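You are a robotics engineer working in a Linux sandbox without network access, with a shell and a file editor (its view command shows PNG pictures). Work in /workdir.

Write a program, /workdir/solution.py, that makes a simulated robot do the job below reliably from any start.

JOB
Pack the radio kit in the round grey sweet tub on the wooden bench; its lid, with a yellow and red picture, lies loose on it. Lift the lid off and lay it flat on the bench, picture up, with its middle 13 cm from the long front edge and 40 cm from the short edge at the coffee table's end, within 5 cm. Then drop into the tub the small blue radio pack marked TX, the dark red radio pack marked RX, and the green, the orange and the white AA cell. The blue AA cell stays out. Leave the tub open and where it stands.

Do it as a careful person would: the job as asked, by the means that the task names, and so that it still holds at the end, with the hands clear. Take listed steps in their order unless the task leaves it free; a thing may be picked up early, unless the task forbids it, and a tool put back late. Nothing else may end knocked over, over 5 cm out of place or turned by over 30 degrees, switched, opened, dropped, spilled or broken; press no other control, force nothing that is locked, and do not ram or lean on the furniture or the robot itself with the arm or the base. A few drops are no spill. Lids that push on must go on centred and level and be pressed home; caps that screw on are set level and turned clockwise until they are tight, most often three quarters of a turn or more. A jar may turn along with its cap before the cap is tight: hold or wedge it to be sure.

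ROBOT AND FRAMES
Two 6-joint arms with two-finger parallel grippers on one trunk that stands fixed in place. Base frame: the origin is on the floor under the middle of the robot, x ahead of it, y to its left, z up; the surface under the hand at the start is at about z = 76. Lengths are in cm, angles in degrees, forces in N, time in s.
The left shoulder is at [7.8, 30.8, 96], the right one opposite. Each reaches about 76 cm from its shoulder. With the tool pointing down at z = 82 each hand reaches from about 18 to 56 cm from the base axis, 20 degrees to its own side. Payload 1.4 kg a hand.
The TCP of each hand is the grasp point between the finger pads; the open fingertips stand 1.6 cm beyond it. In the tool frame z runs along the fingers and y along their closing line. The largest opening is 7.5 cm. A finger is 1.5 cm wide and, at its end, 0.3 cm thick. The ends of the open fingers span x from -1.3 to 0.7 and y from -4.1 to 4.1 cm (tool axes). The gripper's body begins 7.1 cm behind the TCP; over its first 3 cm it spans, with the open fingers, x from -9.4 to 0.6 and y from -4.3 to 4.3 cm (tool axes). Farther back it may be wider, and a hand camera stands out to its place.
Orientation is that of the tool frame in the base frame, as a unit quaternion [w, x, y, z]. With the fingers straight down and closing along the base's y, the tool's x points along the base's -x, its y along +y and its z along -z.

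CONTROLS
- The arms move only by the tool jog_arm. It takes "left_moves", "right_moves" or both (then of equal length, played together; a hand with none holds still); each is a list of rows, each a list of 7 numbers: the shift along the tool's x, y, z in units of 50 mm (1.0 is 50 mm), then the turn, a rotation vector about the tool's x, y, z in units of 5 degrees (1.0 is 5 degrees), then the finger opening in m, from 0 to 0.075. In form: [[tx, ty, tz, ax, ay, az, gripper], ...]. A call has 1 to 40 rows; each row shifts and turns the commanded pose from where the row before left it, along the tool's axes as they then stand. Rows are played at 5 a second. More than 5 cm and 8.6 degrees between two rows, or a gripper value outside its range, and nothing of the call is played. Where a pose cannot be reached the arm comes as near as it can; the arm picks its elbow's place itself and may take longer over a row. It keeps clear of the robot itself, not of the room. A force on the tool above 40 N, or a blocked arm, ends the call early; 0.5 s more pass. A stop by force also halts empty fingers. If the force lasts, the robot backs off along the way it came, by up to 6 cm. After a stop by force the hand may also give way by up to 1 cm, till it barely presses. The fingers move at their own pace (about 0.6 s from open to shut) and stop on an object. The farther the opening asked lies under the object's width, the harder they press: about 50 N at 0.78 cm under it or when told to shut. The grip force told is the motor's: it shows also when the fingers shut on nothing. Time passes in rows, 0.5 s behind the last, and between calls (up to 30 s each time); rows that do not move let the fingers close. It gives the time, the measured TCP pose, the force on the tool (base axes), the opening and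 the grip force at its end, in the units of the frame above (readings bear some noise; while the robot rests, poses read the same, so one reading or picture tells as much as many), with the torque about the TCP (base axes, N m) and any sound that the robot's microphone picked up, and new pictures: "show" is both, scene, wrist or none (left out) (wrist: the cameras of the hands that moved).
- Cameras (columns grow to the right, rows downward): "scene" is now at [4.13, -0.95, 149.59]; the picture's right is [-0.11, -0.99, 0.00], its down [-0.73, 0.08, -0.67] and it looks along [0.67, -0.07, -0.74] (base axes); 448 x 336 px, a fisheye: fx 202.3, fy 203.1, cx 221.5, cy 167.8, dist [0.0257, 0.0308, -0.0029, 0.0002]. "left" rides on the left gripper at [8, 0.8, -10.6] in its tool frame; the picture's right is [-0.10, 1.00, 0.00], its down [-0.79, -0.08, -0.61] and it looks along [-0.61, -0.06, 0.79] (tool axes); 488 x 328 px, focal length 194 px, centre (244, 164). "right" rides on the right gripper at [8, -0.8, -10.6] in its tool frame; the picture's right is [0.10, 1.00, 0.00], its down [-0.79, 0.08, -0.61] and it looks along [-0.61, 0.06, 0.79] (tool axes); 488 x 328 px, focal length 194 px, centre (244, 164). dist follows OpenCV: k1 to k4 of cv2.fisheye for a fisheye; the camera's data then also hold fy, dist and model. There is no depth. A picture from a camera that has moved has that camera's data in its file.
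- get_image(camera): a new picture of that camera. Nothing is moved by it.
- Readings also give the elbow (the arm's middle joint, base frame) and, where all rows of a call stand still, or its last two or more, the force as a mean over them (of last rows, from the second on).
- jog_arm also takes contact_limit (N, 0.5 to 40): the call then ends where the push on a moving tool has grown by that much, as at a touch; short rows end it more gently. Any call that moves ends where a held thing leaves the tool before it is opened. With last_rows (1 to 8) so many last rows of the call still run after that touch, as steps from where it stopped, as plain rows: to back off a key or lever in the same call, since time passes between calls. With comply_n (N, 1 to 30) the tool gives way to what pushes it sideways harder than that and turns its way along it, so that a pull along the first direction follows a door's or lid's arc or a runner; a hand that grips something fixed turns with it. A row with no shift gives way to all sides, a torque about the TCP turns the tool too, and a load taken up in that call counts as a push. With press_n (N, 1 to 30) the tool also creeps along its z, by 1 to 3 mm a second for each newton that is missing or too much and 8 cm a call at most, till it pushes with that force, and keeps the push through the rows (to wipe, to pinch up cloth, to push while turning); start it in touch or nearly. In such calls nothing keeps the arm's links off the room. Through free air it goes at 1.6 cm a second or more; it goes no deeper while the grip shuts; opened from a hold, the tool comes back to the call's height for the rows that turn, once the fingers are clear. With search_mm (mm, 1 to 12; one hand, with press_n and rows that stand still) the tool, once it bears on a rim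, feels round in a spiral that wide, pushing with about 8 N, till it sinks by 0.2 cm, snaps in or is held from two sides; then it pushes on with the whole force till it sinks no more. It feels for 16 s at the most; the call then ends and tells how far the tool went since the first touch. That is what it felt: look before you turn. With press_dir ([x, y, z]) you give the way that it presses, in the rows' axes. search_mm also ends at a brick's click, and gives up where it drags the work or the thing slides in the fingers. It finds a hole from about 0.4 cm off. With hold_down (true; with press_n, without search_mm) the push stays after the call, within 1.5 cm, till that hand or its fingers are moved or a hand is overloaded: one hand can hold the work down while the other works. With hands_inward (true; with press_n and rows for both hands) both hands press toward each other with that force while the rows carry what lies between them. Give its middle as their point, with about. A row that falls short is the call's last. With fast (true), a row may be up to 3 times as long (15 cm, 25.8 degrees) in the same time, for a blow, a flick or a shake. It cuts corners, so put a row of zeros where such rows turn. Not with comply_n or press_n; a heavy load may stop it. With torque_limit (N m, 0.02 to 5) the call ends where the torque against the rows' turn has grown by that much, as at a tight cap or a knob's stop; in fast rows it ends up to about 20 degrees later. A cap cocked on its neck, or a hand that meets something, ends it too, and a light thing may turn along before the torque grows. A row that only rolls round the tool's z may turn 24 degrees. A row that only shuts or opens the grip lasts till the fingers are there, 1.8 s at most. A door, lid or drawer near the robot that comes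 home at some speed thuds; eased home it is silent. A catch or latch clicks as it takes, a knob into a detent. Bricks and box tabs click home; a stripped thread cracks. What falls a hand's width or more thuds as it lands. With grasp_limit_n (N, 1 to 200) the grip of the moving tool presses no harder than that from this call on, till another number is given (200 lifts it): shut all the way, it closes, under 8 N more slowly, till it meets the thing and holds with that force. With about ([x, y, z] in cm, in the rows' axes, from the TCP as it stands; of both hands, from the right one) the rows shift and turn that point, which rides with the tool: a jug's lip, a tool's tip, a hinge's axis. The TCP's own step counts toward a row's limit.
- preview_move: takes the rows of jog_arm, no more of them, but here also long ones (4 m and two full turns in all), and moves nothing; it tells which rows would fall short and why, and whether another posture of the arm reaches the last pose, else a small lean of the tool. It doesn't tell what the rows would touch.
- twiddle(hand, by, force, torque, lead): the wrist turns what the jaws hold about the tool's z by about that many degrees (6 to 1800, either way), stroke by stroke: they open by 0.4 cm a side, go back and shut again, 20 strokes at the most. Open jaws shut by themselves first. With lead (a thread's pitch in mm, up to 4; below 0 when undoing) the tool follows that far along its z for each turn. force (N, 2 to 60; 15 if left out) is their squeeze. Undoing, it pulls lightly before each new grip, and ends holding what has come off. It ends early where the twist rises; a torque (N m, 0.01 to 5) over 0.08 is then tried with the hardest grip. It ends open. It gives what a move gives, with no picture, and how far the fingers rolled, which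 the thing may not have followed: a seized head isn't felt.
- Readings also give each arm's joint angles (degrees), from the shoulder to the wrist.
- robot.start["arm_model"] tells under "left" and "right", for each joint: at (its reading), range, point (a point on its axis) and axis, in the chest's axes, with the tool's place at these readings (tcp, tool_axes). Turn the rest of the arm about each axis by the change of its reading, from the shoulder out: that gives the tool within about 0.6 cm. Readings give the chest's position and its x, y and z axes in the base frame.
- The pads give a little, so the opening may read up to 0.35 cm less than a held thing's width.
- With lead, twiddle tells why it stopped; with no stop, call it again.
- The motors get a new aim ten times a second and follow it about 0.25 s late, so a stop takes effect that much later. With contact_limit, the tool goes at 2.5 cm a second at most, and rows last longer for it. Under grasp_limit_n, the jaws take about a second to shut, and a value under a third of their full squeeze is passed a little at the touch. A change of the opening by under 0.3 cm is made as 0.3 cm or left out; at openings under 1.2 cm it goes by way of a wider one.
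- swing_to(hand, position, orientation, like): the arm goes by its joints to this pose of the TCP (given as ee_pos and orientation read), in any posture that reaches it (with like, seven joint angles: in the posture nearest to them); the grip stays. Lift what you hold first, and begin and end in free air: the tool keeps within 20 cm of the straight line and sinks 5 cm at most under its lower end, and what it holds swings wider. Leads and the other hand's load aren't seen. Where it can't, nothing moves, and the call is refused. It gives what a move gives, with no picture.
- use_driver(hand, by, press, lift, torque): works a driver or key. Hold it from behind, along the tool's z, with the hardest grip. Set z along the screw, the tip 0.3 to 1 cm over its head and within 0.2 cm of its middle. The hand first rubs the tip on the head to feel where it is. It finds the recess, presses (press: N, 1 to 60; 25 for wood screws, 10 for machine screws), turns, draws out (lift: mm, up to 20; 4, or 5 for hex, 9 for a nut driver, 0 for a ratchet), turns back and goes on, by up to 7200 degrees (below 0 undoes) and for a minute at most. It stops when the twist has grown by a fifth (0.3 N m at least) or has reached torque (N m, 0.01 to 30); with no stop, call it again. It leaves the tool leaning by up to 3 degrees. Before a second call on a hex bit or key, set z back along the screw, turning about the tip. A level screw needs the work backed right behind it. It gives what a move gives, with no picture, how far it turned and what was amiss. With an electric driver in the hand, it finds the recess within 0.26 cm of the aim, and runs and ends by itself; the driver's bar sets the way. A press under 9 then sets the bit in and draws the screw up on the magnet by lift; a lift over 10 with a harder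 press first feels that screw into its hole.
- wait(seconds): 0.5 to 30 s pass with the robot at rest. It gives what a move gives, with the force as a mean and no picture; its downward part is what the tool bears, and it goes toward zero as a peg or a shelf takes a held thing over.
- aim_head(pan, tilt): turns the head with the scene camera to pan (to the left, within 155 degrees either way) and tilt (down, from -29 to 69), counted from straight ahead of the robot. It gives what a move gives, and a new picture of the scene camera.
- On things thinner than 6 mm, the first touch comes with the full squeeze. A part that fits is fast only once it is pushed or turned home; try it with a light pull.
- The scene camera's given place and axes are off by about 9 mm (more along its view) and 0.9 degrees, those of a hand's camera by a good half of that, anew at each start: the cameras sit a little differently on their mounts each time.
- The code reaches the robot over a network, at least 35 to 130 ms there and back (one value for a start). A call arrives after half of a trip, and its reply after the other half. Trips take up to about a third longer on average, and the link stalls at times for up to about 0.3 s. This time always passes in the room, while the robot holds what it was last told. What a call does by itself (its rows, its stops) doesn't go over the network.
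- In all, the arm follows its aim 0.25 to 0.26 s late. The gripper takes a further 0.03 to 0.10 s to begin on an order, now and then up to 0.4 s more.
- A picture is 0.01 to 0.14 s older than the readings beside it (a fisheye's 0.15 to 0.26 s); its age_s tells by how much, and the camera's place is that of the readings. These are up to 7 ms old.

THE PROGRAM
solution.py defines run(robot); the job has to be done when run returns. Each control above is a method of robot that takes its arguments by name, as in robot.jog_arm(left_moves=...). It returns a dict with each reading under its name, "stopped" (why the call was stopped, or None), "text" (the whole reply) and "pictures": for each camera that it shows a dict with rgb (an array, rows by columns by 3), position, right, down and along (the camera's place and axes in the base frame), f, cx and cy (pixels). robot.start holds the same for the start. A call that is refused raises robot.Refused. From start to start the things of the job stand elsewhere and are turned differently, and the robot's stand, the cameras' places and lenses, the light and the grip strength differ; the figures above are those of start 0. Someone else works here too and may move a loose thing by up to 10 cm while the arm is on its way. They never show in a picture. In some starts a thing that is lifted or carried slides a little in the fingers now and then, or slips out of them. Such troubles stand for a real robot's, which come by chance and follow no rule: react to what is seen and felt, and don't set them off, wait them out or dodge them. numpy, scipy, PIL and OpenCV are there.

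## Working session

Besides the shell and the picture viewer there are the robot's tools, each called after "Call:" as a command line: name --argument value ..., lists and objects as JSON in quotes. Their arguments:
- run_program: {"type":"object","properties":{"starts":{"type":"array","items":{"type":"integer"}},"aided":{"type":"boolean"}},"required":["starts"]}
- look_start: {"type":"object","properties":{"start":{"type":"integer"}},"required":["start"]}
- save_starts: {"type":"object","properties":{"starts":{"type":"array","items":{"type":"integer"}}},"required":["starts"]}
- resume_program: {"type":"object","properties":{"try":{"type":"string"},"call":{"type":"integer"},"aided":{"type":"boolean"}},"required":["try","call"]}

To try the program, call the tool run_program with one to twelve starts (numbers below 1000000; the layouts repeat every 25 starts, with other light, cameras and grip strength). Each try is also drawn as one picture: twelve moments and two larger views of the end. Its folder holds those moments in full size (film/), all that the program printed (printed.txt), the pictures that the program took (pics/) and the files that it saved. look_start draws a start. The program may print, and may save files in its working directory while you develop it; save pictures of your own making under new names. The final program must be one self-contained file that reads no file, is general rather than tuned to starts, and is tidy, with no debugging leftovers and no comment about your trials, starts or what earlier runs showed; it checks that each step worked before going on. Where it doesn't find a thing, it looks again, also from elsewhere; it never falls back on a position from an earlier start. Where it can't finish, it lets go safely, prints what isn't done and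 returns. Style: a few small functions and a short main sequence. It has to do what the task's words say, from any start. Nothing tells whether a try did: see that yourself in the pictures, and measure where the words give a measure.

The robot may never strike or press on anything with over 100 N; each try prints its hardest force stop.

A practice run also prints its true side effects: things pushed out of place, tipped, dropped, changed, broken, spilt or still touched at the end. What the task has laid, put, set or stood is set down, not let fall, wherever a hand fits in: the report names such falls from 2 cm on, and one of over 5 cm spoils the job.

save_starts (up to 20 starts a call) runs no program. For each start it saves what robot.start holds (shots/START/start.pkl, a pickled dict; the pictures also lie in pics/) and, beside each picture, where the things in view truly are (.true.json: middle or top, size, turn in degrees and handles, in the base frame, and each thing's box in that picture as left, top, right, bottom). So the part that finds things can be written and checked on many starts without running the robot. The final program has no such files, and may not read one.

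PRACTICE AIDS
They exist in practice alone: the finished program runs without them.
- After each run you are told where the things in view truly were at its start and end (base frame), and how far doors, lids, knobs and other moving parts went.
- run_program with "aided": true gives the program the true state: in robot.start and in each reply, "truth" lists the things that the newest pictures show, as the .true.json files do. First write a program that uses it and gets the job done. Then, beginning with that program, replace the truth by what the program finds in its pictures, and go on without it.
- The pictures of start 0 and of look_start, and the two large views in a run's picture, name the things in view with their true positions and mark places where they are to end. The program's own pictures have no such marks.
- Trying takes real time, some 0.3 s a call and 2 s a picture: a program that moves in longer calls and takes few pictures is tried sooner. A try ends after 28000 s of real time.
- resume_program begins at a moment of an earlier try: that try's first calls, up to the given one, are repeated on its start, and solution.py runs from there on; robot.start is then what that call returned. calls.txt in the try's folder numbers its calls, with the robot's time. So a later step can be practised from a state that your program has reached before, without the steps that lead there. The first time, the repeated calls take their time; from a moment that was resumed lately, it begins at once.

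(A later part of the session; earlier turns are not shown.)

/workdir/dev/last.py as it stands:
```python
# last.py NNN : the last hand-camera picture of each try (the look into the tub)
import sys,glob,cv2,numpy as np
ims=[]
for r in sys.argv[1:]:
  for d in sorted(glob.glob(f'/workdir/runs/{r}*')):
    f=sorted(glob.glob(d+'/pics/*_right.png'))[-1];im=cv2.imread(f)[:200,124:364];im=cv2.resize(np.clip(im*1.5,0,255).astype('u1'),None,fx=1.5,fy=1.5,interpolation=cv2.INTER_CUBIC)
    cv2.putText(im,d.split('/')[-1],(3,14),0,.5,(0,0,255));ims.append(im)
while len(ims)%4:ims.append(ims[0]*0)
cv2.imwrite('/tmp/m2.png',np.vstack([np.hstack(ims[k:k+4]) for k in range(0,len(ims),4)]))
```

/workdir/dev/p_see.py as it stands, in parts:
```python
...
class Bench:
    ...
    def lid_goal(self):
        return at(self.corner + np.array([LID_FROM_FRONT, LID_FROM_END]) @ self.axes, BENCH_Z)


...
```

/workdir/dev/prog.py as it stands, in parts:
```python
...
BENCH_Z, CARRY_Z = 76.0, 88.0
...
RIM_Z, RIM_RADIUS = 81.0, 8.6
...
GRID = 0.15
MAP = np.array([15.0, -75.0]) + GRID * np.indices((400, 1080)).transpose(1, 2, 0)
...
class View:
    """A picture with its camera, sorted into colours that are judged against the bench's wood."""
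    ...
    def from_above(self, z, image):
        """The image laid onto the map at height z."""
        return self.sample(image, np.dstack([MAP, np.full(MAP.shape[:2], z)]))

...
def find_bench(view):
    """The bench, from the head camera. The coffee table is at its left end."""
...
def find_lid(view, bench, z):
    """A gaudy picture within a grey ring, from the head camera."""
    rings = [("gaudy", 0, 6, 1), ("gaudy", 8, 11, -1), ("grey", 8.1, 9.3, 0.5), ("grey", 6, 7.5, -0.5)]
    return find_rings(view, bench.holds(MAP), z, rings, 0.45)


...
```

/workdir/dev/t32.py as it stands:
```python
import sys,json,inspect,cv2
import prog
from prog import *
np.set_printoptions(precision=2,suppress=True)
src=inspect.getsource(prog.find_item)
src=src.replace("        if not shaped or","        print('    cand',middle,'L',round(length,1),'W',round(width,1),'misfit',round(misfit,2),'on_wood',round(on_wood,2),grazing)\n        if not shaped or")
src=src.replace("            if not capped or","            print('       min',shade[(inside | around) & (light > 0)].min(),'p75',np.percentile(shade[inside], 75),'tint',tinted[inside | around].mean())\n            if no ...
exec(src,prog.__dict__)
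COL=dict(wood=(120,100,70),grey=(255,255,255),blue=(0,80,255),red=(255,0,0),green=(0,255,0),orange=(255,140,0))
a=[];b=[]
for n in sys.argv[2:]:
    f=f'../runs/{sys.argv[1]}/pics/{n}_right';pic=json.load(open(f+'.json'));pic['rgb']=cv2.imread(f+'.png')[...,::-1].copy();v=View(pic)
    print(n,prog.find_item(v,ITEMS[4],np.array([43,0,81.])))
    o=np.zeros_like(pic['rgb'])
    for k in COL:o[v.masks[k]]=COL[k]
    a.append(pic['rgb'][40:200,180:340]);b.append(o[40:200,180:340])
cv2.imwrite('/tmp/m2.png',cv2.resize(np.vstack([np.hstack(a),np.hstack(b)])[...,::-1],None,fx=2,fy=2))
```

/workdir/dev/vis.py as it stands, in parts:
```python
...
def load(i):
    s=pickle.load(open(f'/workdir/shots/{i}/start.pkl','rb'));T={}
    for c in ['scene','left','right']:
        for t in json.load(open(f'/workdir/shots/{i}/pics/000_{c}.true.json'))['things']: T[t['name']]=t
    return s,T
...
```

Call:
run_program --starts '[70,71,72,73,74,100,101,102,103,104]'

```text
start 70: the program ran to its end; ended at 221 s after 156 calls; force stops 0; side effects: none; picture: runs/029_start70/film.png
truly, at the start (base frame, cm): sweet tub lid middle [40.7, 4.0, 81.3], turned -90.0 degrees; green AA cell middle [38.8, -20.1, 76.7], turned 152.0 degrees; sweet tub middle [43.0, 5.0, 78.5], turned -90.0 degrees; orange AA cell middle [50.1, -24.6, 76.7], turned -84.0 degrees; radio receiver middle [43.5, -12.0, 77.3], turned -90.0 degrees; radio transmitter middle [31.5, -12.0, 77.3], turned -90.0 degrees; radio transmitter power button middle [28.4, -12.0, 78.7], slid to -0.0 (shut 0.0, open 0.2); copy button middle [57.4, -17.1, 79.9], slid to -0.0 (shut 0.0, open 0.2); cable test button middle [58.6, 42.0, 80.5], slid to -0.0 (shut 0.0, open 0.2); backup drive power switch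 middle [59.6, -14.2, 80.0], turned to -12.0 degrees (shut -12.0, open 12.0); erase button middle [59.4, -7.3, 80.5], slid to -0.0 (shut 0.0, open 0.2); card backup drive middle [59.5, -17.5, 77.8], turned -101.0 degrees; cable tester power switch middle [59.9, 53.1, 80.6], turned to -12.0 degrees (shut -12.0, open 12.0); stop button middle [59.0, -4.7, 80.5], slid to -0.0 (shut 0.0, open 0.2); red memory card middle [61.3, -17.9, 79.5], turned -101.0 degrees; tone generator power switch middle [58.4, 26.7, 80.4], turned to -12.0 degrees (shut -12.0, open 12.0)
truly, at the end (base frame, cm): sweet tub lid middle [40.7, 30.4, 76.2], turned -89.0 degrees; test bench top [63.5, -5.0, 76.0], turned -90.0 degrees; sweet tub middle [42.9, 5.0, 78.5], turned -90.0 degrees; white AA cell middle [44.5, 0.8, 78.4], turned 131.0 degrees; radio receiver middle [42.4, 4.6, 77.7], turned -46.0 degrees; radio transmitter middle [39.3, 7.6, 77.7], turned -38.0 degrees; blue AA cell middle [58.0, -45.8, 76.7], turned -55.0 degrees; clear adapter pack middle [61.5, -57.5, 76.8], turned -99.0 degrees; cell test button middle [62.0, -31.4, 78.5], slid to -0.0 (shut 0.0, open 0.2); sponge middle [61.5, -69.0, 77.6]; cell tester middle [63.5, -29.5, 77.6], turned -80.0 degrees
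truly, parts that move: radio transmitter power button slides from 0 (shut) to 2 (open) mm: -0 at the start, -0 to -0 on the way, -0 at the end; copy button slides from 0 (shut) to 2 (open) mm: -0 at the start, -0 to -0 on the way, -0 at the end; cable test button slides from 0 (shut) to 2 (open) mm: -0 at the start, -0 to -0 on the way, -0 at the end; backup drive power switch turns from -12 (shut) to 12 (open) degrees: -12 at the start, -12 to -12 on the way, -12 at the end; erase button slides from 0 (shut) to 2 (open) mm: -0 at the start, -0 to -0 on the way, -0 at the end; cable tester power switch turns from -12 (shut) to 12 (open) degrees: -12 at the start, -12 to -12 on the way, -12 at the end; stop button slides from 0 (shut) to 2 (open) mm: -0 at the start, -0 to -0 on the way, -0 at the end; tone generator power switch turns from -12 (shut) to 12 (open) degrees: -12 at the start, -12 to -12 on the way, -12 at the end
The kit is packed and the lid lies at its place.

start 71: the program ran to its end; ended at 249 s after 160 calls; force stops 0; side effects: none; picture: runs/029_start71/film.png
truly, at the start (base frame, cm): sweet tub lid middle [45.7, 9.0, 81.3], turned -90.0 degrees; green AA cell middle [35.7, -14.7, 76.7], turned -108.0 degrees; sweet tub middle [48.0, 10.0, 78.5], turned -90.0 degrees; orange AA cell middle [55.8, -17.7, 76.7], turned -32.0 degrees; white AA cell middle [49.2, -23.3, 76.7], turned -154.0 degrees; radio receiver middle [48.5, -7.0, 77.3], turned -90.0 degrees; radio transmitter middle [36.5, -7.0, 77.3], turned -90.0 degrees; recorder power switch middle [63.3, 5.6, 80.6], turned to -12.0 degrees (shut -12.0, open 12.0); record button middle [63.6, 2.9, 80.5], slid to -0.0 (shut 0.0, open 0.2); stop button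 middle [64.0, 0.3, 80.5], slid to -0.0 (shut 0.0, open 0.2); backup drive power switch middle [64.6, -9.2, 80.0], turned to -12.0 degrees (shut -12.0, open 12.0); card backup drive middle [64.5, -12.5, 77.8], turned -101.0 degrees; level meter power button middle [66.1, 17.8, 79.1], slid to -0.0 (shut 0.0, open 0.2); erase button middle [64.4, -2.3, 80.5], slid to -0.0 (shut 0.0, open 0.2); pitch knob middle [64.6, 27.5, 80.9], turned to 135.0 degrees (shut 0.0, open 270.0); red memory card middle [66.3, -12.9, 79.5], turned -101.0 degrees
truly, at the end (base frame, cm): sweet tub lid middle [45.7, 33.9, 76.2], turned -88.0 degrees; test bench top [68.5, 0.0, 76.0], turned -90.0 degrees; green AA cell middle [51.3, 5.4, 77.1], turned -47.0 degrees; sweet tub middle [48.0, 10.0, 78.5], turned -90.0 degrees; orange AA cell middle [50.0, 6.7, 77.1], turned -47.0 degrees; white AA cell middle [50.8, 6.2, 78.1], turned -47.0 degrees; radio receiver middle [48.3, 10.0, 77.7], turned -45.0 degrees; radio transmitter middle [44.8, 12.5, 77.7], turned -45.0 degrees; blue AA cell middle [63.0, -40.8, 76.7], turned -55.0 degrees; clear adapter pack middle [66.5, -52.5, 76.8], turned -99.0 degrees; sponge middle [66.5, -64.0, 77.6]
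truly, parts that move: recorder power switch turns from -12 (shut) to 12 (open) degrees: -12 at the start, -12 to -12 on the way, -12 at the end; record button slides from 0 (shut) to 2 (open) mm: -0 at the start, -0 to -0 on the way, -0 at the end; stop button slides from 0 (shut) to 2 (open) mm: -0 at the start, -0 to -0 on the way, -0 at the end; backup drive power switch turns from -12 (shut) to 12 (open) degrees: -12 at the start, -12 to -12 on the way, -12 at the end; level meter power button slides from 0 (shut) to 2 (open) mm: -0 at the start, -0 to -0 on the way, -0 at the end; erase button slides from 0 (shut) to 2 (open) mm: -0 at the start, -0 to -0 on the way, -0 at the end; pitch knob turns from 0 (shut) to 270 (open) degrees: 135 at the start, 135 to 135 on the way, 135 at the end; cell test button slides from 0 (shut) to 2 (open) mm: -0 at the start, -0 to -0 on the way, -0 at the end
The kit is packed and the lid lies at its place.

start 72: the program ran to its end; ended at 243 s after 170 calls; force stops 0; side effects: none; picture: runs/029_start72/film.png
truly, at the start (base frame, cm): sweet tub lid middle [45.7, 9.0, 81.3], turned -90.0 degrees; green AA cell middle [40.4, -16.6, 76.7], turned 175.0 degrees; sweet tub middle [48.0, 10.0, 78.5], turned -90.0 degrees; orange AA cell middle [45.3, -28.5, 76.7], turned -157.0 degrees; white AA cell middle [56.6, -19.3, 76.7], turned -18.0 degrees; radio receiver middle [48.5, -7.0, 77.3], turned -90.0 degrees; radio transmitter middle [36.5, -7.0, 77.3], turned -90.0 degrees; backup drive power switch middle [64.6, -9.2, 80.0], turned to -12.0 degrees (shut -12.0, open 12.0); cable test button middle [63.6, 47.0, 80.5], slid to -0.0 (shut 0.0, open 0.2); card backup drive middle [64.5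, -12.5, 77.8], turned -101.0 degrees; red memory card middle [66.3, -12.9, 79.5], turned -101.0 degrees; erase button middle [64.4, -2.3, 80.5], slid to -0.0 (shut 0.0, open 0.2); stop button middle [64.0, 0.3, 80.5], slid to -0.0 (shut 0.0, open 0.2); tone generator power switch middle [63.4, 31.7, 80.4], turned to -12.0 degrees (shut -12.0, open 12.0); cell test button middle [67.0, -26.4, 78.5], slid to -0.0 (shut 0.0, open 0.2)
truly, at the end (base frame, cm): sweet tub lid middle [45.4, 36.0, 76.2], turned -88.0 degrees; test bench top [68.5, 0.0, 76.0], turned -90.0 degrees; sweet tub middle [47.7, 11.5, 78.5], turned -86.0 degrees; white AA cell middle [50.4, 7.7, 77.1], turned -53.0 degrees; radio receiver middle [46.6, 10.7, 77.7], turned -39.0 degrees; radio transmitter middle [44.2, 13.5, 77.7], turned -40.0 degrees; blue AA cell middle [63.0, -40.8, 76.7], turned -55.0 degrees; clear adapter pack middle [66.5, -52.5, 76.8], turned -99.0 degrees; sponge middle [66.5, -64.0, 77.6]
truly, parts that move: backup drive power switch turns from -12 (shut) to 12 (open) degrees: -12 at the start, -12 to -12 on the way, -12 at the end; cable test button slides from 0 (shut) to 2 (open) mm: -0 at the start, -0 to -0 on the way, -0 at the end; erase button slides from 0 (shut) to 2 (open) mm: -0 at the start, -0 to -0 on the way, -0 at the end; stop button slides from 0 (shut) to 2 (open) mm: -0 at the start, -0 to -0 on the way, -0 at the end; tone generator power switch turns from -12 (shut) to 12 (open) degrees: -12 at the start, -12 to -12 on the way, -12 at the end; cell test button slides from 0 (shut) to 2 (open) mm: -0 at the start, -0 to -0 on the way, -0 at the end; copy button slides from 0 (shut) to 2 (open) mm: -0 at the start, -0 to -0 on the way, -0 at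 the end; radio transmitter power button slides from 0 (shut) to 2 (open) mm: -0 at the start, -0 to -0 on the way, -0 at the end
The kit is packed and the lid lies at its place.

start 73: the program ran to its end; ended at 228 s after 153 calls; force stops 0; side effects: none; picture: runs/029_start73/film.png
truly, at the start (base frame, cm): sweet tub lid middle [45.7, 9.0, 81.3], turned -90.0 degrees; green AA cell middle [36.0, -25.2, 76.7], turned -102.0 degrees; sweet tub middle [48.0, 10.0, 78.5], turned -90.0 degrees; orange AA cell middle [38.4, -18.5, 76.7], turned -88.0 degrees; white AA cell middle [35.2, -13.7, 76.7], turned -32.0 degrees; radio receiver middle [48.5, -7.0, 77.3], turned -90.0 degrees; radio transmitter middle [36.5, -7.0, 77.3], turned -90.0 degrees; backup drive power switch middle [64.6, -9.2, 80.0], turned to -12.0 degrees (shut -12.0, open 12.0); card backup drive middle [64.5, -12.5, 77.8], turned -101.0 degrees; stop button middle [64.0, 0.3, 80.5], slid to -0.0 (shut 0.0, open 0.2); red memory card middle [66.3, -12.9, 79.5], turned -101.0 degrees; record button middle [63.6, 2.9, 80.5], slid to -0.0 (shut 0.0, open 0.2); recorder power switch middle [63.3, 5.6, 80.6], turned to -12.0 degrees (shut -12.0, open 12.0); cable test button middle [63.6, 47.0, 80.5], slid to -0.0 (shut 0.0, open 0.2); tone generator power switch middle [63.4, 31.7, 80.4], turned to -12.0 degrees (shut -12.0, open 12.0); cable tester power switch middle [64.9, 58.1, 80.6], turned to -12.0 degrees (shut -12.0, open 12.0)
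truly, at the end (base frame, cm): sweet tub lid middle [45.4, 31.6, 76.2], turned -91.0 degrees; test bench top [68.5, 0.0, 76.0], turned -90.0 degrees; sweet tub middle [47.9, 10.0, 78.5], turned -90.0 degrees; radio receiver middle [47.6, 9.5, 77.7], turned -43.0 degrees; radio transmitter middle [44.6, 12.0, 77.7], turned -43.0 degrees; blue AA cell middle [63.0, -40.8, 76.7], turned -55.0 degrees; clear adapter pack middle [66.5, -52.5, 76.8], turned -99.0 degrees; sponge middle [66.5, -64.0, 77.6]
truly, parts that move: backup drive power switch turns from -12 (shut) to 12 (open) degrees: -12 at the start, -12 to -12 on the way, -12 at the end; stop button slides from 0 (shut) to 2 (open) mm: -0 at the start, -0 to -0 on the way, -0 at the end; record button slides from 0 (shut) to 2 (open) mm: -0 at the start, -0 to -0 on the way, -0 at the end; recorder power switch turns from -12 (shut) to 12 (open) degrees: -12 at the start, -12 to -12 on the way, -12 at the end; cable test button slides from 0 (shut) to 2 (open) mm: -0 at the start, -0 to -0 on the way, -0 at the end; tone generator power switch turns from -12 (shut) to 12 (open) degrees: -12 at the start, -12 to -12 on the way, -12 at the end; cable tester power switch turns from -12 (shut) to 12 (open) degrees: -12 at the start, -12 to -12 on the way, -12 at the end; copy button slides from 0 (shut) to 2 (open) mm: -0 at the start, -0 to -0 on the way, -0 at the end
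The kit is packed and the lid lies at its place.

start 74: the program ran to its end; ended at 225 s after 149 calls; force stops 0; side effects: none; picture: runs/029_start74/film.png
truly, at the start (base frame, cm): sweet tub lid middle [40.7, 4.0, 81.3], turned -90.0 degrees; green AA cell middle [39.2, -32.2, 76.7], turned 109.0 degrees; sweet tub middle [43.0, 5.0, 78.5], turned -90.0 degrees; orange AA cell middle [36.7, -23.0, 76.7], turned 94.0 degrees; white AA cell middle [29.5, -26.8, 76.7], turned 175.0 degrees; radio receiver middle [43.5, -12.0, 77.3], turned -90.0 degrees; radio transmitter middle [31.5, -12.0, 77.3], turned -90.0 degrees; radio transmitter power button middle [28.4, -12.0, 78.7], slid to -0.0 (shut 0.0, open 0.2); cable test button middle [58.6, 42.0, 80.5], slid to -0.0 (shut 0.0, open 0.2); backup drive power switch middle [59.6, -14.2, 80.0], turned to -12.0 degrees (shut -12.0, open 12.0); cable tester power switch middle [59.9, 53.1, 80.6], turned to -12.0 degrees (shut -12.0, open 12.0); card backup drive middle [59.5, -17.5, 77.8], turned -101.0 degrees; erase button middle [59.4, -7.3, 80.5], slid to -0.0 (shut 0.0, open 0.2); tone generator power switch middle [58.4, 26.7, 80.4], turned to -12.0 degrees (shut -12.0, open 12.0); red memory card middle [61.3, -17.9, 79.5], turned -101.0 degrees; stop button middle [59.0, -4.7, 80.5], slid to -0.0 (shut 0.0, open 0.2)
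truly, at the end (base frame, cm): sweet tub lid middle [40.3, 28.6, 76.2], turned -90.0 degrees; test bench top [63.5, -5.0, 76.0], turned -90.0 degrees; sweet tub middle [43.0, 5.0, 78.5], turned -90.0 degrees; radio receiver middle [43.1, 4.8, 77.7], turned -46.0 degrees; radio transmitter middle [40.0, 7.3, 77.7], turned -49.0 degrees; blue AA cell middle [58.0, -45.8, 76.7], turned -55.0 degrees; clear adapter pack middle [61.5, -57.5, 76.8], turned -99.0 degrees; cell test button middle [62.0, -31.4, 78.5], slid to -0.0 (shut 0.0, open 0.2); sponge middle [61.5, -69.0, 77.6]; cell tester middle [63.5, -29.5, 77.6], turned -80.0 degrees
truly, parts that move: radio transmitter power button slides from 0 (shut) to 2 (open) mm: -0 at the start, -0 to -0 on the way, -0 at the end; cable test button slides from 0 (shut) to 2 (open) mm: -0 at the start, -0 to -0 on the way, -0 at the end; backup drive power switch turns from -12 (shut) to 12 (open) degrees: -12 at the start, -12 to -12 on the way, -12 at the end; cable tester power switch turns from -12 (shut) to 12 (open) degrees: -12 at the start, -12 to -12 on the way, -12 at the end; erase button slides from 0 (shut) to 2 (open) mm: -0 at the start, -0 to -0 on the way, -0 at the end; tone generator power switch turns from -12 (shut) to 12 (open) degrees: -12 at the start, -12 to -12 on the way, -12 at the end; stop button slides from 0 (shut) to 2 (open) mm: -0 at the start, -0 to -0 on the way, -0 at the end; record button slides from 0 (shut) to 2 (open) mm: -0 at the start, -0 to -0 on the way, -0 at the end
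The kit is packed and the lid lies at its place.

start 100: the program ran to its end; ended at 230 s after 152 calls; force stops 0; side effects: none; picture: runs/029_start100/film.png
truly, at the start (base frame, cm): sweet tub lid middle [40.7, 4.0, 81.3], turned -90.0 degrees; green AA cell middle [32.1, -17.9, 76.7], turned 62.0 degrees; sweet tub middle [43.0, 5.0, 78.5], turned -90.0 degrees; orange AA cell middle [44.5, -24.5, 76.7], turned -150.0 degrees; white AA cell middle [32.5, -26.4, 76.7], turned 111.0 degrees; radio receiver middle [43.5, -12.0, 77.3], turned -90.0 degrees; radio transmitter middle [31.5, -12.0, 77.3], turned -90.0 degrees; radio transmitter power button middle [28.4, -12.0, 78.7], slid to -0.0 (shut 0.0, open 0.2); copy button middle [57.4, -17.1, 79.9], slid to -0.0 (shut 0.0, open 0.2); backup drive power switch middle [59.6, -14.2, 80.0], turned to -12.0 degrees (shut -12.0, open 12.0); erase button middle [59.4, -7.3, 80.5], slid to -0.0 (shut 0.0, open 0.2); stop button middle [59.0, -4.7, 80.5], slid to -0.0 (shut 0.0, open 0.2); card backup drive middle [59.5, -17.5, 77.8], turned -101.0 degrees; record button middle [58.6, -2.1, 80.5], slid to -0.0 (shut 0.0, open 0.2); red memory card middle [61.3, -17.9, 79.5], turned -101.0 degrees; recorder power switch middle [58.3, 0.6, 80.6], turned to -12.0 degrees (shut -12.0, open 12.0)
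truly, at the end (base frame, cm): sweet tub lid middle [40.0, 30.7, 76.2], turned -90.0 degrees; test bench top [63.5, -5.0, 76.0], turned -90.0 degrees; green AA cell middle [46.0, -0.6, 77.1], turned 125.0 degrees; sweet tub middle [43.0, 5.0, 78.5], turned -90.0 degrees; orange AA cell middle [45.0, 2.5, 77.1], turned -56.0 degrees; white AA cell middle [45.1, 0.5, 77.1], turned 125.0 degrees; radio receiver middle [43.3, 5.0, 77.7], turned -51.0 degrees; radio transmitter middle [39.8, 7.6, 77.7], turned -46.0 degrees; blue AA cell middle [58.0, -45.8, 76.7], turned -55.0 degrees; clear adapter pack middle [61.5, -57.5, 76.8], turned -99.0 degrees; cell test button middle [62.0, -31.4, 78.5], slid to -0.0 (shut 0.0, open 0.2); sponge middle [61.5, -69.0, 77.6]; cell tester middle [63.5, -29.5, 77.6], turned -80.0 degrees
truly, parts that move: radio transmitter power button slides from 0 (shut) to 2 (open) mm: -0 at the start, -0 to -0 on the way, -0 at the end; copy button slides from 0 (shut) to 2 (open) mm: -0 at the start, -0 to -0 on the way, -0 at the end; backup drive power switch turns from -12 (shut) to 12 (open) degrees: -12 at the start, -12 to -12 on the way, -12 at the end; erase button slides from 0 (shut) to 2 (open) mm: -0 at the start, -0 to -0 on the way, -0 at the end; stop button slides from 0 (shut) to 2 (open) mm: -0 at the start, -0 to -0 on the way, -0 at the end; record button slides from 0 (shut) to 2 (open) mm: -0 at the start, -0 to -0 on the way, -0 at the end; recorder power switch turns from -12 (shut) to 12 (open) degrees: -12 at the start, -12 to -12 on the way, -12 at the end; cell test button slides from 0 (shut) to 2 (open) mm: -0 at the start, -0 to -0 on the way, -0 at the end
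The kit is packed and the lid lies at its place.

start 101: the program ran to its end; ended at 226 s after 154 calls; force stops 0; side effects: none; picture: runs/029_start101/film.png
truly, at the start (base frame, cm): sweet tub lid middle [40.7, 4.0, 81.3], turned -90.0 degrees; green AA cell middle [30.3, -16.4, 76.7], turned -76.0 degrees; sweet tub middle [43.0, 5.0, 78.5], turned -90.0 degrees; white AA cell middle [43.9, -24.9, 76.7], turned 34.0 degrees; radio receiver middle [43.5, -12.0, 77.3], turned -90.0 degrees; radio transmitter middle [31.5, -12.0, 77.3], turned -90.0 degrees; radio transmitter power button middle [28.4, -12.0, 78.7], slid to -0.0 (shut 0.0, open 0.2); cable test button middle [58.6, 42.0, 80.5], slid to -0.0 (shut 0.0, open 0.2); copy button middle [57.4, -17.1, 79.9], slid to -0.0 (shut 0.0, open 0.2); backup drive power switch middle [59.6, -14.2, 80.0], turned to -12.0 degrees (shut -12.0, open 12.0); cable tester power switch middle [59.9, 53.1, 80.6], turned to -12.0 degrees (shut -12.0, open 12.0); card backup drive middle [59.5, -17.5, 77.8], turned -101.0 degrees; tone generator power switch middle [58.4, 26.7, 80.4], turned to -12.0 degrees (shut -12.0, open 12.0); erase button middle [59.4, -7.3, 80.5], slid to -0.0 (shut 0.0, open 0.2); red memory card middle [61.3, -17.9, 79.5], turned -101.0 degrees; stop button middle [59.0, -4.7, 80.5], slid to -0.0 (shut 0.0, open 0.2)
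truly, at the end (base frame, cm): sweet tub lid middle [40.2, 28.6, 76.2], turned -89.0 degrees; test bench top [63.5, -5.0, 76.0], turned -90.0 degrees; sweet tub middle [43.0, 5.0, 78.5], turned -90.0 degrees; radio receiver middle [43.7, 5.4, 77.7], turned -48.0 degrees; radio transmitter middle [40.1, 7.5, 77.7], turned -48.0 degrees; blue AA cell middle [58.0, -45.8, 76.7], turned -55.0 degrees; clear adapter pack middle [61.5, -57.5, 76.8], turned -99.0 degrees; cell test button middle [62.0, -31.4, 78.5], slid to -0.0 (shut 0.0, open 0.2); sponge middle [61.5, -69.0, 77.6]; cell tester middle [63.5, -29.5, 77.6], turned -80.0 degrees
truly, parts that move: radio transmitter power button slides from 0 (shut) to 2 (open) mm: -0 at the start, -0 to -0 on the way, -0 at the end; cable test button slides from 0 (shut) to 2 (open) mm: -0 at the start, -0 to -0 on the way, -0 at the end; copy button slides from 0 (shut) to 2 (open) mm: -0 at the start, -0 to -0 on the way, -0 at the end; backup drive power switch turns from -12 (shut) to 12 (open) degrees: -12 at the start, -12 to -12 on the way, -12 at the end; cable tester power switch turns from -12 (shut) to 12 (open) degrees: -12 at the start, -12 to -12 on the way, -12 at the end; tone generator power switch turns from -12 (shut) to 12 (open) degrees: -12 at the start, -12 to -12 on the way, -12 at the end; erase button slides from 0 (shut) to 2 (open) mm: -0 at the start, -0 to -0 on the way, -0 at the end; stop button slides from 0 (shut) to 2 (open) mm: -0 at the start, -0 to -0 on the way, -0 at the end
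The kit is packed and the lid lies at its place.

start 102: the program ran to its end; ended at 235 s after 165 calls; force stops 0; side effects: none; picture: runs/029_start102/film.png
truly, at the start (base frame, cm): sweet tub lid middle [45.7, 4.0, 81.3], turned -90.0 degrees; green AA cell middle [37.8, -23.3, 76.7], turned -129.0 degrees; sweet tub middle [48.0, 5.0, 78.5], turned -90.0 degrees; orange AA cell middle [51.2, -31.1, 76.7], turned -92.0 degrees; white AA cell middle [36.6, -30.2, 76.7], turned -176.0 degrees; radio receiver middle [48.5, -12.0, 77.3], turned -90.0 degrees; radio transmitter middle [36.5, -12.0, 77.3], turned -90.0 degrees; cable test button middle [63.6, 42.0, 80.5], slid to -0.0 (shut 0.0, open 0.2); backup drive power switch middle [64.6, -14.2, 80.0], turned to -12.0 degrees (shut -12.0, open 12.0); card backup drive middle [64.5, -17.5, 77.8], turned -101.0 degrees; red memory card middle [66.3, -17.9, 79.5], turned -101.0 degrees; erase button middle [64.4, -7.3, 80.5], slid to -0.0 (shut 0.0, open 0.2); tone generator power switch middle [63.4, 26.7, 80.4], turned to -12.0 degrees (shut -12.0, open 12.0); cable tester power switch middle [64.9, 53.1, 80.6], turned to -12.0 degrees (shut -12.0, open 12.0); stop button middle [64.0, -4.7, 80.5], slid to -0.0 (shut 0.0, open 0.2); record button middle [63.6, -2.1, 80.5], slid to -0.0 (shut 0.0, open 0.2)
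truly, at the end (base frame, cm): sweet tub lid middle [44.7, 27.6, 76.2], turned -90.0 degrees; test bench top [68.5, -5.0, 76.0], turned -90.0 degrees; sweet tub middle [48.0, 5.0, 78.5], turned -90.0 degrees; radio receiver middle [49.3, 5.1, 77.7], turned -52.0 degrees; radio transmitter middle [46.9, 8.3, 77.7], turned -56.0 degrees; blue AA cell middle [63.0, -45.8, 76.7], turned -55.0 degrees; clear adapter pack middle [66.5, -57.5, 76.8], turned -99.0 degrees
truly, parts that move: cable test button slides from 0 (shut) to 2 (open) mm: -0 at the start, -0 to -0 on the way, -0 at the end; backup drive power switch turns from -12 (shut) to 12 (open) degrees: -12 at the start, -12 to -12 on the way, -12 at the end; erase button slides from 0 (shut) to 2 (open) mm: -0 at the start, -0 to -0 on the way, -0 at the end; tone generator power switch turns from -12 (shut) to 12 (open) degrees: -12 at the start, -12 to -12 on the way, -12 at the end; cable tester power switch turns from -12 (shut) to 12 (open) degrees: -12 at the start, -12 to -12 on the way, -12 at the end; stop button slides from 0 (shut) to 2 (open) mm: -0 at the start, -0 to -0 on the way, -0 at the end; record button slides from 0 (shut) to 2 (open) mm: -0 at the start, -0 to -0 on the way, -0 at the end; recorder power switch turns from -12 (shut) to 12 (open) degrees: -12 at the start, -12 to -12 on the way, -12 at the end
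The kit is packed and the lid lies at its place.

start 103: the program ran to its end; ended at 256 s after 185 calls; force stops 0; side effects: none; picture: runs/029_start103/film.png
truly, at the start (base frame, cm): sweet tub lid middle [45.7, -1.0, 81.3], turned -90.0 degrees; green AA cell middle [43.2, -36.1, 76.7], turned -16.0 degrees; sweet tub middle [48.0, 0.0, 78.5], turned -90.0 degrees; orange AA cell middle [55.3, -28.8, 76.7], turned -64.0 degrees; white AA cell middle [55.9, -19.8, 76.7], turned 17.0 degrees; radio receiver middle [48.5, -17.0, 77.3], turned -90.0 degrees; radio transmitter middle [36.5, -17.0, 77.3], turned -90.0 degrees; cable test button middle [63.6, 37.0, 80.5], slid to -0.0 (shut 0.0, open 0.2); backup drive power switch middle [64.6, -19.2, 80.0], turned to -12.0 degrees (shut -12.0, open 12.0); card backup drive middle [64.5, -22.5, 77.8], turned -101.0 degrees; erase button middle [64.4, -12.3, 80.5], slid to -0.0 (shut 0.0, open 0.2); cable tester power switch middle [64.9, 48.1, 80.6], turned to -12.0 degrees (shut -12.0, open 12.0); red memory card middle [66.3, -22.9, 79.5], turned -101.0 degrees; stop button middle [64.0, -9.7, 80.5], slid to -0.0 (shut 0.0, open 0.2); record button middle [63.6, -7.1, 80.5], slid to -0.0 (shut 0.0, open 0.2); recorder power switch middle [63.3, -4.4, 80.6], turned to -12.0 degrees (shut -12.0, open 12.0)
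truly, at the end (base frame, cm): sweet tub lid middle [45.5, 24.3, 76.2], turned -87.0 degrees; sweet tub middle [48.0, 0.0, 78.5], turned -90.0 degrees; orange AA cell middle [49.5, -2.7, 77.1], turned 123.0 degrees; white AA cell middle [50.2, -4.0, 77.1], turned -56.0 degrees; radio receiver middle [49.4, 0.1, 77.7], turned -57.0 degrees; radio transmitter middle [46.6, 3.4, 77.7], turned -58.0 degrees; blue AA cell middle [63.0, -50.8, 76.7], turned -55.0 degrees; clear adapter pack middle [66.5, -62.5, 76.8], turned -99.0 degrees
truly, parts that move: cable test button slides from 0 (shut) to 2 (open) mm: -0 at the start, -0 to -0 on the way, -0 at the end; backup drive power switch turns from -12 (shut) to 12 (open) degrees: -12 at the start, -12 to -12 on the way, -12 at the end; erase button slides from 0 (shut) to 2 (open) mm: -0 at the start, -0 to -0 on the way, -0 at the end; cable tester power switch turns from -12 (shut) to 12 (open) degrees: -12 at the start, -12 to -12 on the way, -12 at the end; stop button slides from 0 (shut) to 2 (open) mm: -0 at the start, -0 to -0 on the way, -0 at the end; record button slides from 0 (shut) to 2 (open) mm: -0 at the start, -0 to -0 on the way, -0 at the end; recorder power switch turns from -12 (shut) to 12 (open) degrees: -12 at the start, -12 to -12 on the way, -12 at the end; copy button slides from 0 (shut) to 2 (open) mm: -0 at the start, -0 to -0 on the way, -0 at the end
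The kit is packed and the lid lies at its place.

start 104: the program ran to its end; ended at 235 s after 156 calls; force stops 0; side effects: none; picture: runs/029_start104/film.png
truly, at the start (base frame, cm): sweet tub lid middle [45.7, 4.0, 81.3], turned -90.0 degrees; green AA cell middle [40.5, -31.6, 76.7], turned 40.0 degrees; sweet tub middle [48.0, 5.0, 78.5], turned -90.0 degrees; orange AA cell middle [40.0, -23.2, 76.7], turned 155.0 degrees; radio receiver middle [48.5, -12.0, 77.3], turned -90.0 degrees; radio transmitter middle [36.5, -12.0, 77.3], turned -90.0 degrees; copy button middle [62.4, -17.1, 79.9], slid to -0.0 (shut 0.0, open 0.2); backup drive power switch middle [64.6, -14.2, 80.0], turned to -12.0 degrees (shut -12.0, open 12.0); card backup drive middle [64.5, -17.5, 77.8], turned -101.0 degrees; red memory card middle [66.3, -17.9, 79.5], turned -101.0 degrees; cable test button middle [63.6, 42.0, 80.5], slid to -0.0 (shut 0.0, open 0.2); erase button middle [64.4, -7.3, 80.5], slid to -0.0 (shut 0.0, open 0.2); stop button middle [64.0, -4.7, 80.5], slid to -0.0 (shut 0.0, open 0.2); cell test button middle [67.0, -31.4, 78.5], slid to -0.0 (shut 0.0, open 0.2); record button middle [63.6, -2.1, 80.5], slid to -0.0 (shut 0.0, open 0.2); tone generator power switch middle [63.4, 26.7, 80.4], turned to -12.0 degrees (shut -12.0, open 12.0)
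truly, at the end (base frame, cm): sweet tub lid middle [45.1, 28.8, 76.2], turned -91.0 degrees; test bench top [68.5, -5.0, 76.0], turned -90.0 degrees; sweet tub middle [48.0, 5.0, 78.5], turned -90.0 degrees; radio receiver middle [48.2, 4.8, 77.7], turned -51.0 degrees; radio transmitter middle [44.9, 7.2, 77.7], turned -48.0 degrees; blue AA cell middle [63.0, -45.8, 76.7], turned -55.0 degrees; clear adapter pack middle [66.5, -57.5, 76.8], turned -99.0 degrees
truly, parts that move: copy button slides from 0 (shut) to 2 (open) mm: -0 at the start, -0 to -0 on the way, -0 at the end; backup drive power switch turns from -12 (shut) to 12 (open) degrees: -12 at the start, -12 to -12 on the way, -12 at the end; cable test button slides from 0 (shut) to 2 (open) mm: -0 at the start, -0 to -0 on the way, -0 at the end; erase button slides from 0 (shut) to 2 (open) mm: -0 at the start, -0 to -0 on the way, -0 at the end; stop button slides from 0 (shut) to 2 (open) mm: -0 at the start, -0 to -0 on the way, -0 at the end; cell test button slides from 0 (shut) to 2 (open) mm: -0 at the start, -0 to -0 on the way, -0 at the end; record button slides from 0 (shut) to 2 (open) mm: -0 at the start, -0 to -0 on the way, -0 at the end; tone generator power switch turns from -12 (shut) to 12 (open) degrees: -12 at the start, -12 to -12 on the way, -12 at the end
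The kit is packed and the lid lies at its place.
```

```bash
cd /workdir/dev; python last.py 029
```

```text
(no output)
```

View /tmp/m2.png

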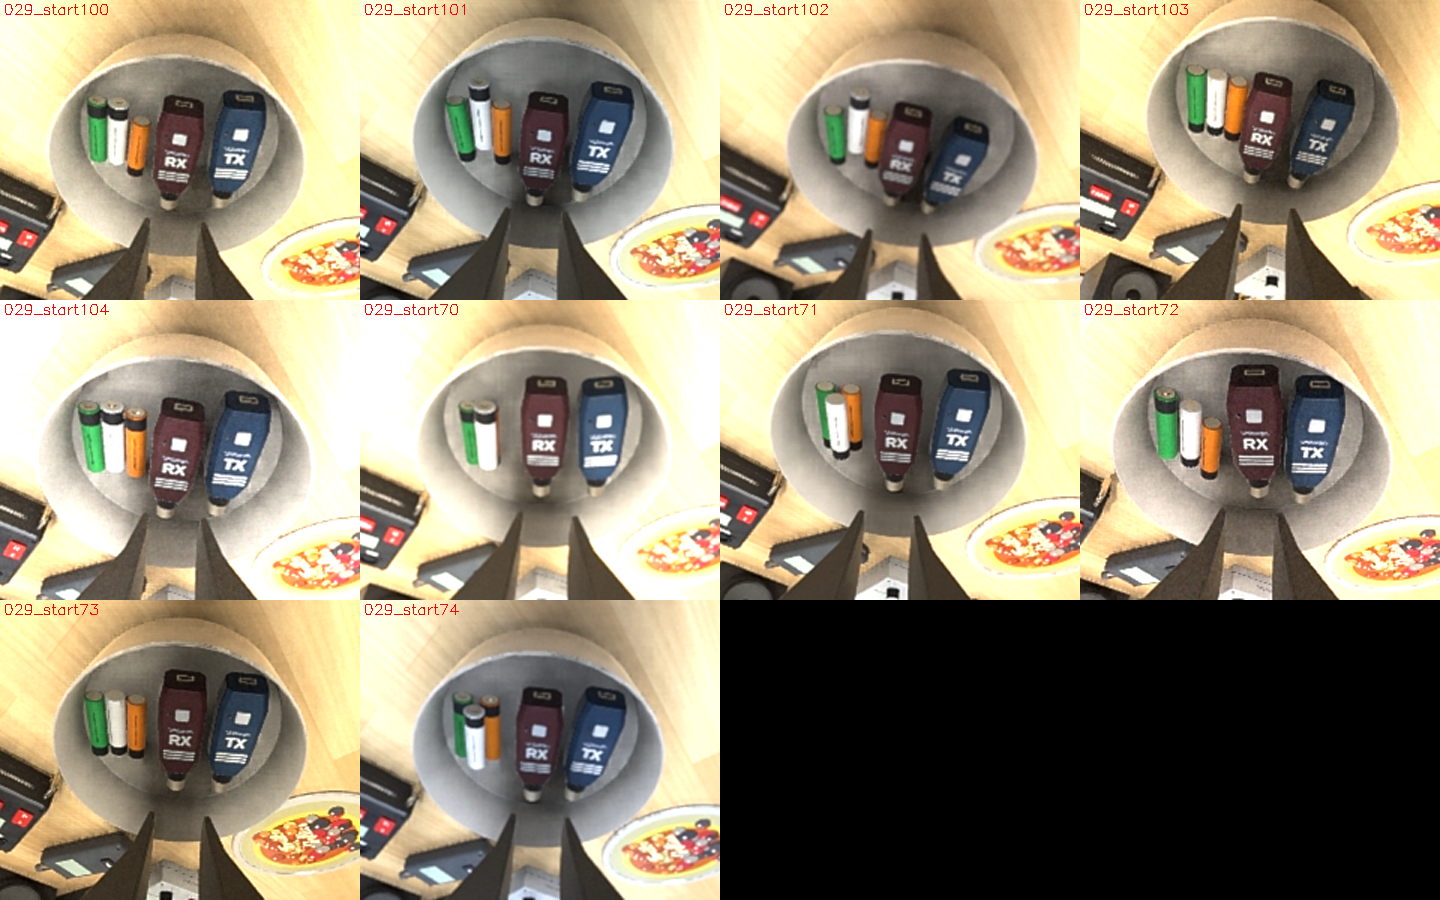

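```bash
cd /workdir/dev; cat > t35.py <<'EOF'
import sys,json,glob
from prog import *
np.set_printoptions(precision=1,suppress=True)
ims=[]
for d in sorted(glob.glob('../runs/029*')):
    o=[]
    for f in sorted(glob.glob(d+'/pics/*_scene.json'))[1:]:
        pic=json.load(open(f));pic['rgb']=cv2.imread(f[:-4]+'png')[...,::-1].copy();v=View(pic);b=find_bench(v)
        l=find_lid(v,b,RIM_Z+.5 if not o else BENCH_Z+.5);o.append(f'corner {b.corner} goal {b.lid_goal[:2]} lid {l[:2]}')
        if d[-3:] in('t73','102') and len(o)==2:
            im=np.dstack([v.from_above(BENCH_Z,pic['rgb'][...,k]) for k in (2,1,0)]).astype('u1')
            for p in (b.corner,b.lid_goal[:2],l[:2]):cv2.circle(im,tuple(int(x) for x in ((p-MAP[0,0])/GRID)[::-1]),4,(0,0,255),-1)
            ims.append(im[::-1,::-1])
    print(d[-8:],' | '.join(o[:2]),len(o))
cv2.imwrite('/tmp/m1.png',np.vstack(ims))
EOF
python t35.py
```

```text
start100 corner [28.9 70.2] goal [41.9 30.2] lid [42.9  3.3] | corner [29.  70.2] goal [42.  30.2] lid [42.3 30.3] 3
start101 corner [28.1 68.8] goal [41.3 28.8] lid [42.  4.] | corner [28.  68.7] goal [41.3 28.8] lid [41.4 28.3] 3
start102 corner [30.5 66.9] goal [43.5 26.9] lid [44.   3.3] | corner [30.6 66.9] goal [43.6 26.9] lid [43.  26.1] 3
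start103 corner [31.4 60.8] goal [44.2 20.7] lid [44.7 -3.3] | corner [31.4 60.8] goal [44.1 20.7] lid [44.2 21.1] 3
start104 corner [30.3 69.1] goal [44.  29.3] lid [45.1  4.2] | corner [30.3 68.9] goal [43.9 29.1] lid [44.  28.5] 3
_start70 corner [27.7 70.4] goal [40.5 30.4] lid [41.1  4.2] | corner [27.8 70.4] goal [40.5 30.3] lid [41.2 30.6] 3
_start71 corner [33.9 72.9] goal [46.3 32.7] lid [46.6  8.4] | corner [33.8 72.8] goal [46.2 32.6] lid [46.8 32.7] 3
_start72 corner [33.2 77.3] goal [45.6 37.2] lid [46.3  9.9] | corner [33.3 77.5] goal [45.8 37.4] lid [46.6 37.3] 3
_start73 corner [29.9 70.8] goal [43.3 31. ] lid [44.  8.] | corner [30.  70.8] goal [43.3 30.9] lid [43.2 29.7] 3
_start74 corner [28.5 69.9] goal [41.7 29.9] lid [42.3  5.1] | corner [28.7 69.8] goal [41.8 29.9] lid [42.  29.2] 3
```

View /tmp/m1.png

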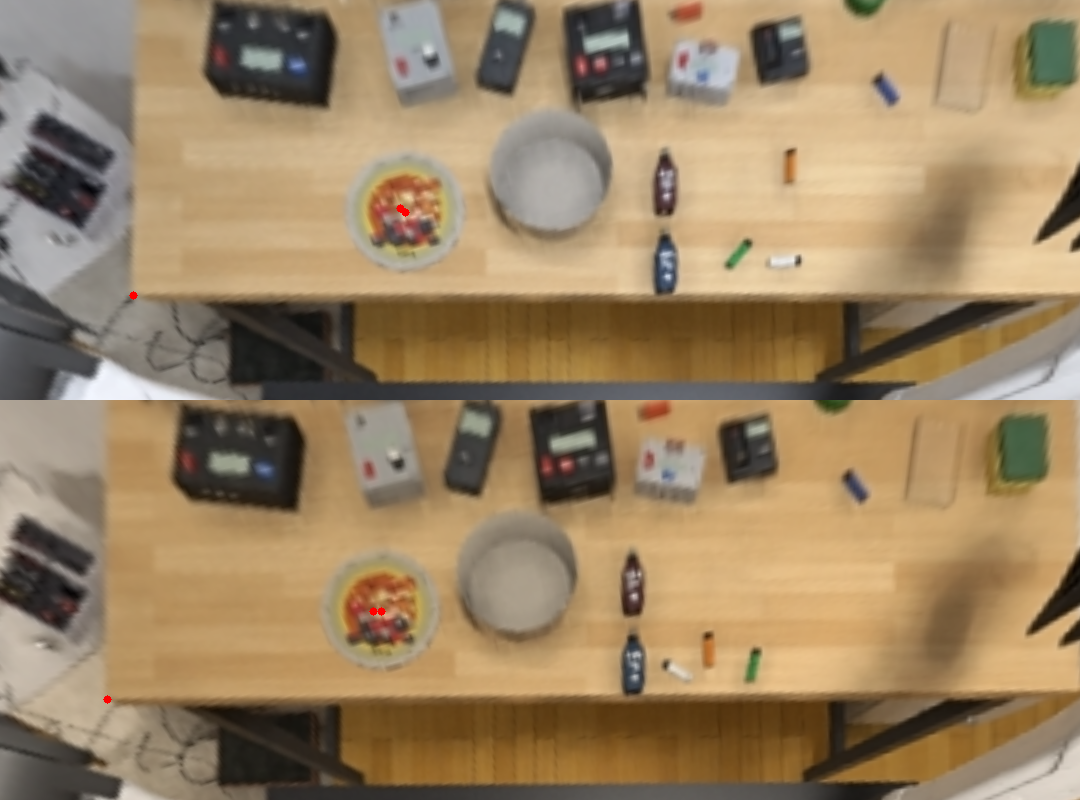

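```bash
cd /workdir/dev; cat > seq.py <<'EOF'
# seq.py NNN : per try, the hand pictures as L(ookout) c(lose) T(ub) with the number of moves before each
import sys,glob,json,re,numpy as np
for d in sorted(glob.glob(f'/workdir/runs/{sys.argv[1]}*')):
    calls=[l.split()[-1] for l in open(d+'/calls.txt') if l.strip() and l[0].isdigit()]
    fs=sorted(glob.glob(d+'/pics/*_right.json'))[1:];gaps=[];n=0;heads=0;lid=[]
    for c in calls:
        if c=='get_image':gaps.append(n);lid.append(heads<2);n=0
        elif c=='aim_head':heads+=1
        else:n+=1
    P=[(json.load(open(f)),g,f[-14:-11]) for f,g,l in zip(fs,gaps,lid) if not l];tub=np.array(P[0][0]['position']);out=''
    for p,g,k in P:
        q=np.array(p['position']);t='T' if np.linalg.norm(q-tub)<5.5 else 'L' if q[2]>102.5 else 'c'
        out+=(f' [{k}:{g}]L' if t=='L' and out[-1:]=='c' else ' L' if t=='L' else t)
    print(d[-8:],'heads',heads,out)
EOF
python seq.py 029; python seq.py 026_start9[34]
```

```text
start100 heads 3 T LcccTT LcccTT LcccTT LcccTT LcccTT
start101 heads 3 T LcccTT LcccTT LcccTT LcccTT LcccTT
start102 heads 3 T LcccTT Lccc [086:3]LTccTT LcccTT LcccTT LcccTT
start103 heads 3 T LcccTT L LTccTT LcccTT Lccc [145:6]Lccc [162:7]LcccTT L LcccTT
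start104 heads 3 T LcccTT LcccTT LcccTT LcccTT LcccTT
_start70 heads 3 T LcccTT LccccTT LcccTT LcccTT LcccTT
_start71 heads 3 T LcccTT LcccTT LcccTT L LcccTT Lc [164:1]LcccTT
_start72 heads 3 T LcccTT LcccTT LcccTT LcccTT L LcccTT
_start73 heads 3 T LcccTT LcccTT LcccTT LcccTT LcccTT
_start74 heads 3 T LcccTT LcccTT LcccTT LccccTT LcccTT
_start93 heads 3 T Lccc [053:2]L L L LcccTT LcccTT LcccTT LcccTT Lccc [174:3]Lccc [186:3]Lccc [197:3]LcccTT
_start94 heads 3 T Lccc [062:6]L L L LcccTT LcccTT LcccTT L LcccccTT Lccc [200:7]LcccTT
```

```bash
cd /workdir/runs; cat > ../dev/strip.py <<'EOF'
import cv2,glob,sys,numpy as np
rows=[]
for a in sys.argv[1:]:
    r,lo,n=a.split(':');fs=[f for f in sorted(glob.glob(f'/workdir/runs/{r}/pics/*_right.png')) if int(f[-13:-10])>=int(lo)][:int(n)];ims=[]
    for f in fs:
        im=cv2.resize(cv2.imread(f)[:230,104:384],(168,138));cv2.putText(im,r[-3:]+' '+f[-13:-10],(3,12),0,.4,(0,0,255));ims.append(im)
    rows.append(np.hstack(ims+[ims[0]*0]*(9-len(ims))))
cv2.imwrite('/tmp/m1.png',np.vstack(rows))
EOF
python ../dev/strip.py 029_start103:130:9 029_start103:153:9 029_start102:74:9 029_start71:158:7
```

```text
(no output)
```

View /tmp/m1.png

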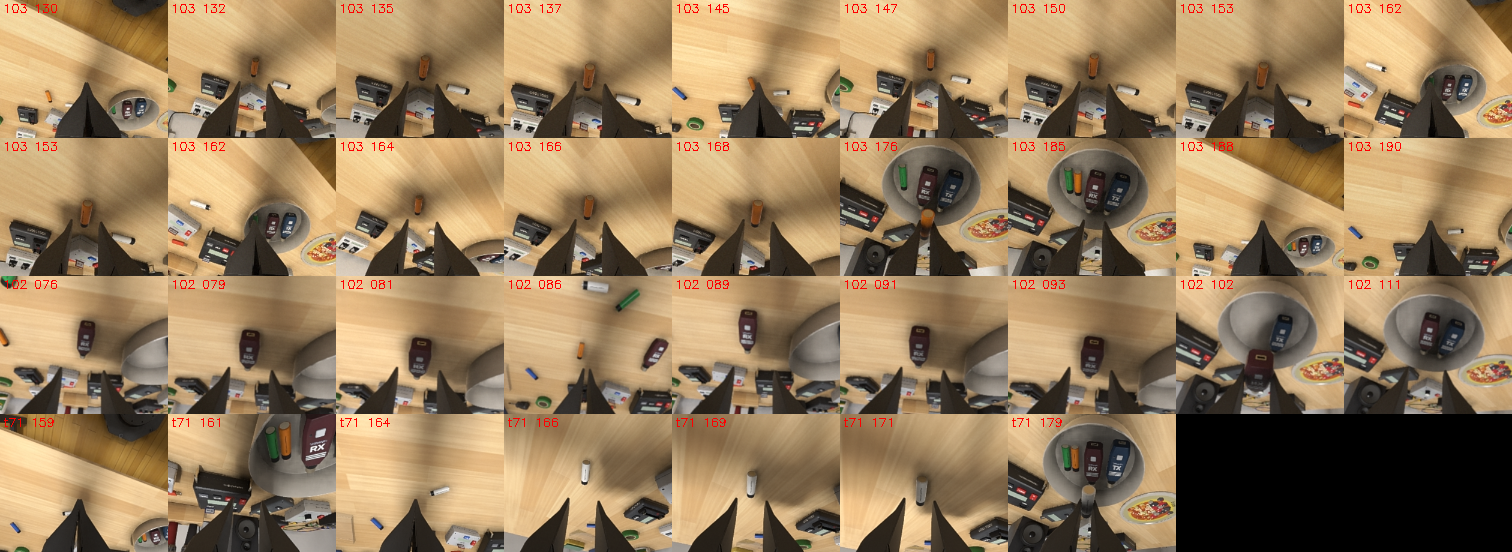

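```bash
cd /workdir/dev; sed -e 's/ITEMS\[4\],np.array(\[43,0,81.\])/ITEMS[1],np.array([48,5,81.])/' t32.py > t36.py; python t36.py 029_start102 076 079 081 091 093; grep -n -B1 -A8 get_image ../runs/029_start102/calls.txt | sed -n '/^6[0-9]/p;/^7[0-9]/p' | cut -d- -f2- | tr '\n' ';'
```

```text
    cand [72.86 33.44 77.35] L 6.2 W 4.5 misfit 0.35 on_wood 0.23 True
    cand [ 65.29 -16.28  77.35] L 4.5 W 3.0 misfit 0.49 on_wood 0.26 False
    cand [ 47.83 -12.48  77.35] L 6.9 W 3.0 misfit 0.1 on_wood 0.89 False
076 [(array([ 47.83, -12.48,  77.35]), np.float64(175.21231182522757))]
    cand [ 66.54 -17.11  77.35] L 5.0 W 3.5 misfit 0.38 on_wood 0.26 False
    cand [ 47.78 -12.92  77.35] L 6.1 W 3.0 misfit 0.2 on_wood 0.8 False
079 [(array([ 47.78, -12.92,  77.35]), np.float64(175.44668006994723))]
    cand [ 67.35 -17.11  77.35] L 5.1 W 3.4 misfit 0.37 on_wood 0.26 False
    cand [ 47.71 -12.86  77.35] L 5.8 W 2.9 misfit 0.26 on_wood 0.72 False
081 [(array([ 47.71, -12.86,  77.35]), np.float64(175.93368135524526))]
    cand [ 66.37 -17.04  77.35] L 4.9 W 3.4 misfit 0.41 on_wood 0.26 False
    cand [ 47.94 -12.86  77.35] L 6.5 W 3.1 misfit 0.13 on_wood 0.85 False
091 [(array([ 47.94, -12.86,  77.35]), np.float64(177.0028383567156))]
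    cand [ 67.64 -17.17  77.35] L 5.3 W 3.5 misfit 0.33 on_wood 0.29 False
    cand [ 48.06 -12.82  77.35] L 6.2 W 3.1 misfit 0.18 on_wood 0.79 False
093 [(array([ 48.06, -12.82,  77.35]), np.float64(-179.9801257894145))]
60 94.9 s jog_arm;61:61 95.0 s get_image;62 96.4 s jog_arm;63 97.4 s jog_arm;64:64 97.5 s get_image;65 99.0 s jog_arm;66:66 99.0 s get_image;67 100.7 s jog_arm;68 101.7 s jog_arm;69 104.0 s jog_arm;70:70 104.1 s get_image;71 106.3 s jog_arm;72:72 106.4 s get_image;73 107.9 s jog_arm;74:74 108.0 s get_image;75 109.5 s jog_arm;76:76 109.5 s get_image;77 111.8 s jog_arm;78 112.8 s jog_arm;79 114.6 s jog_arm;
```

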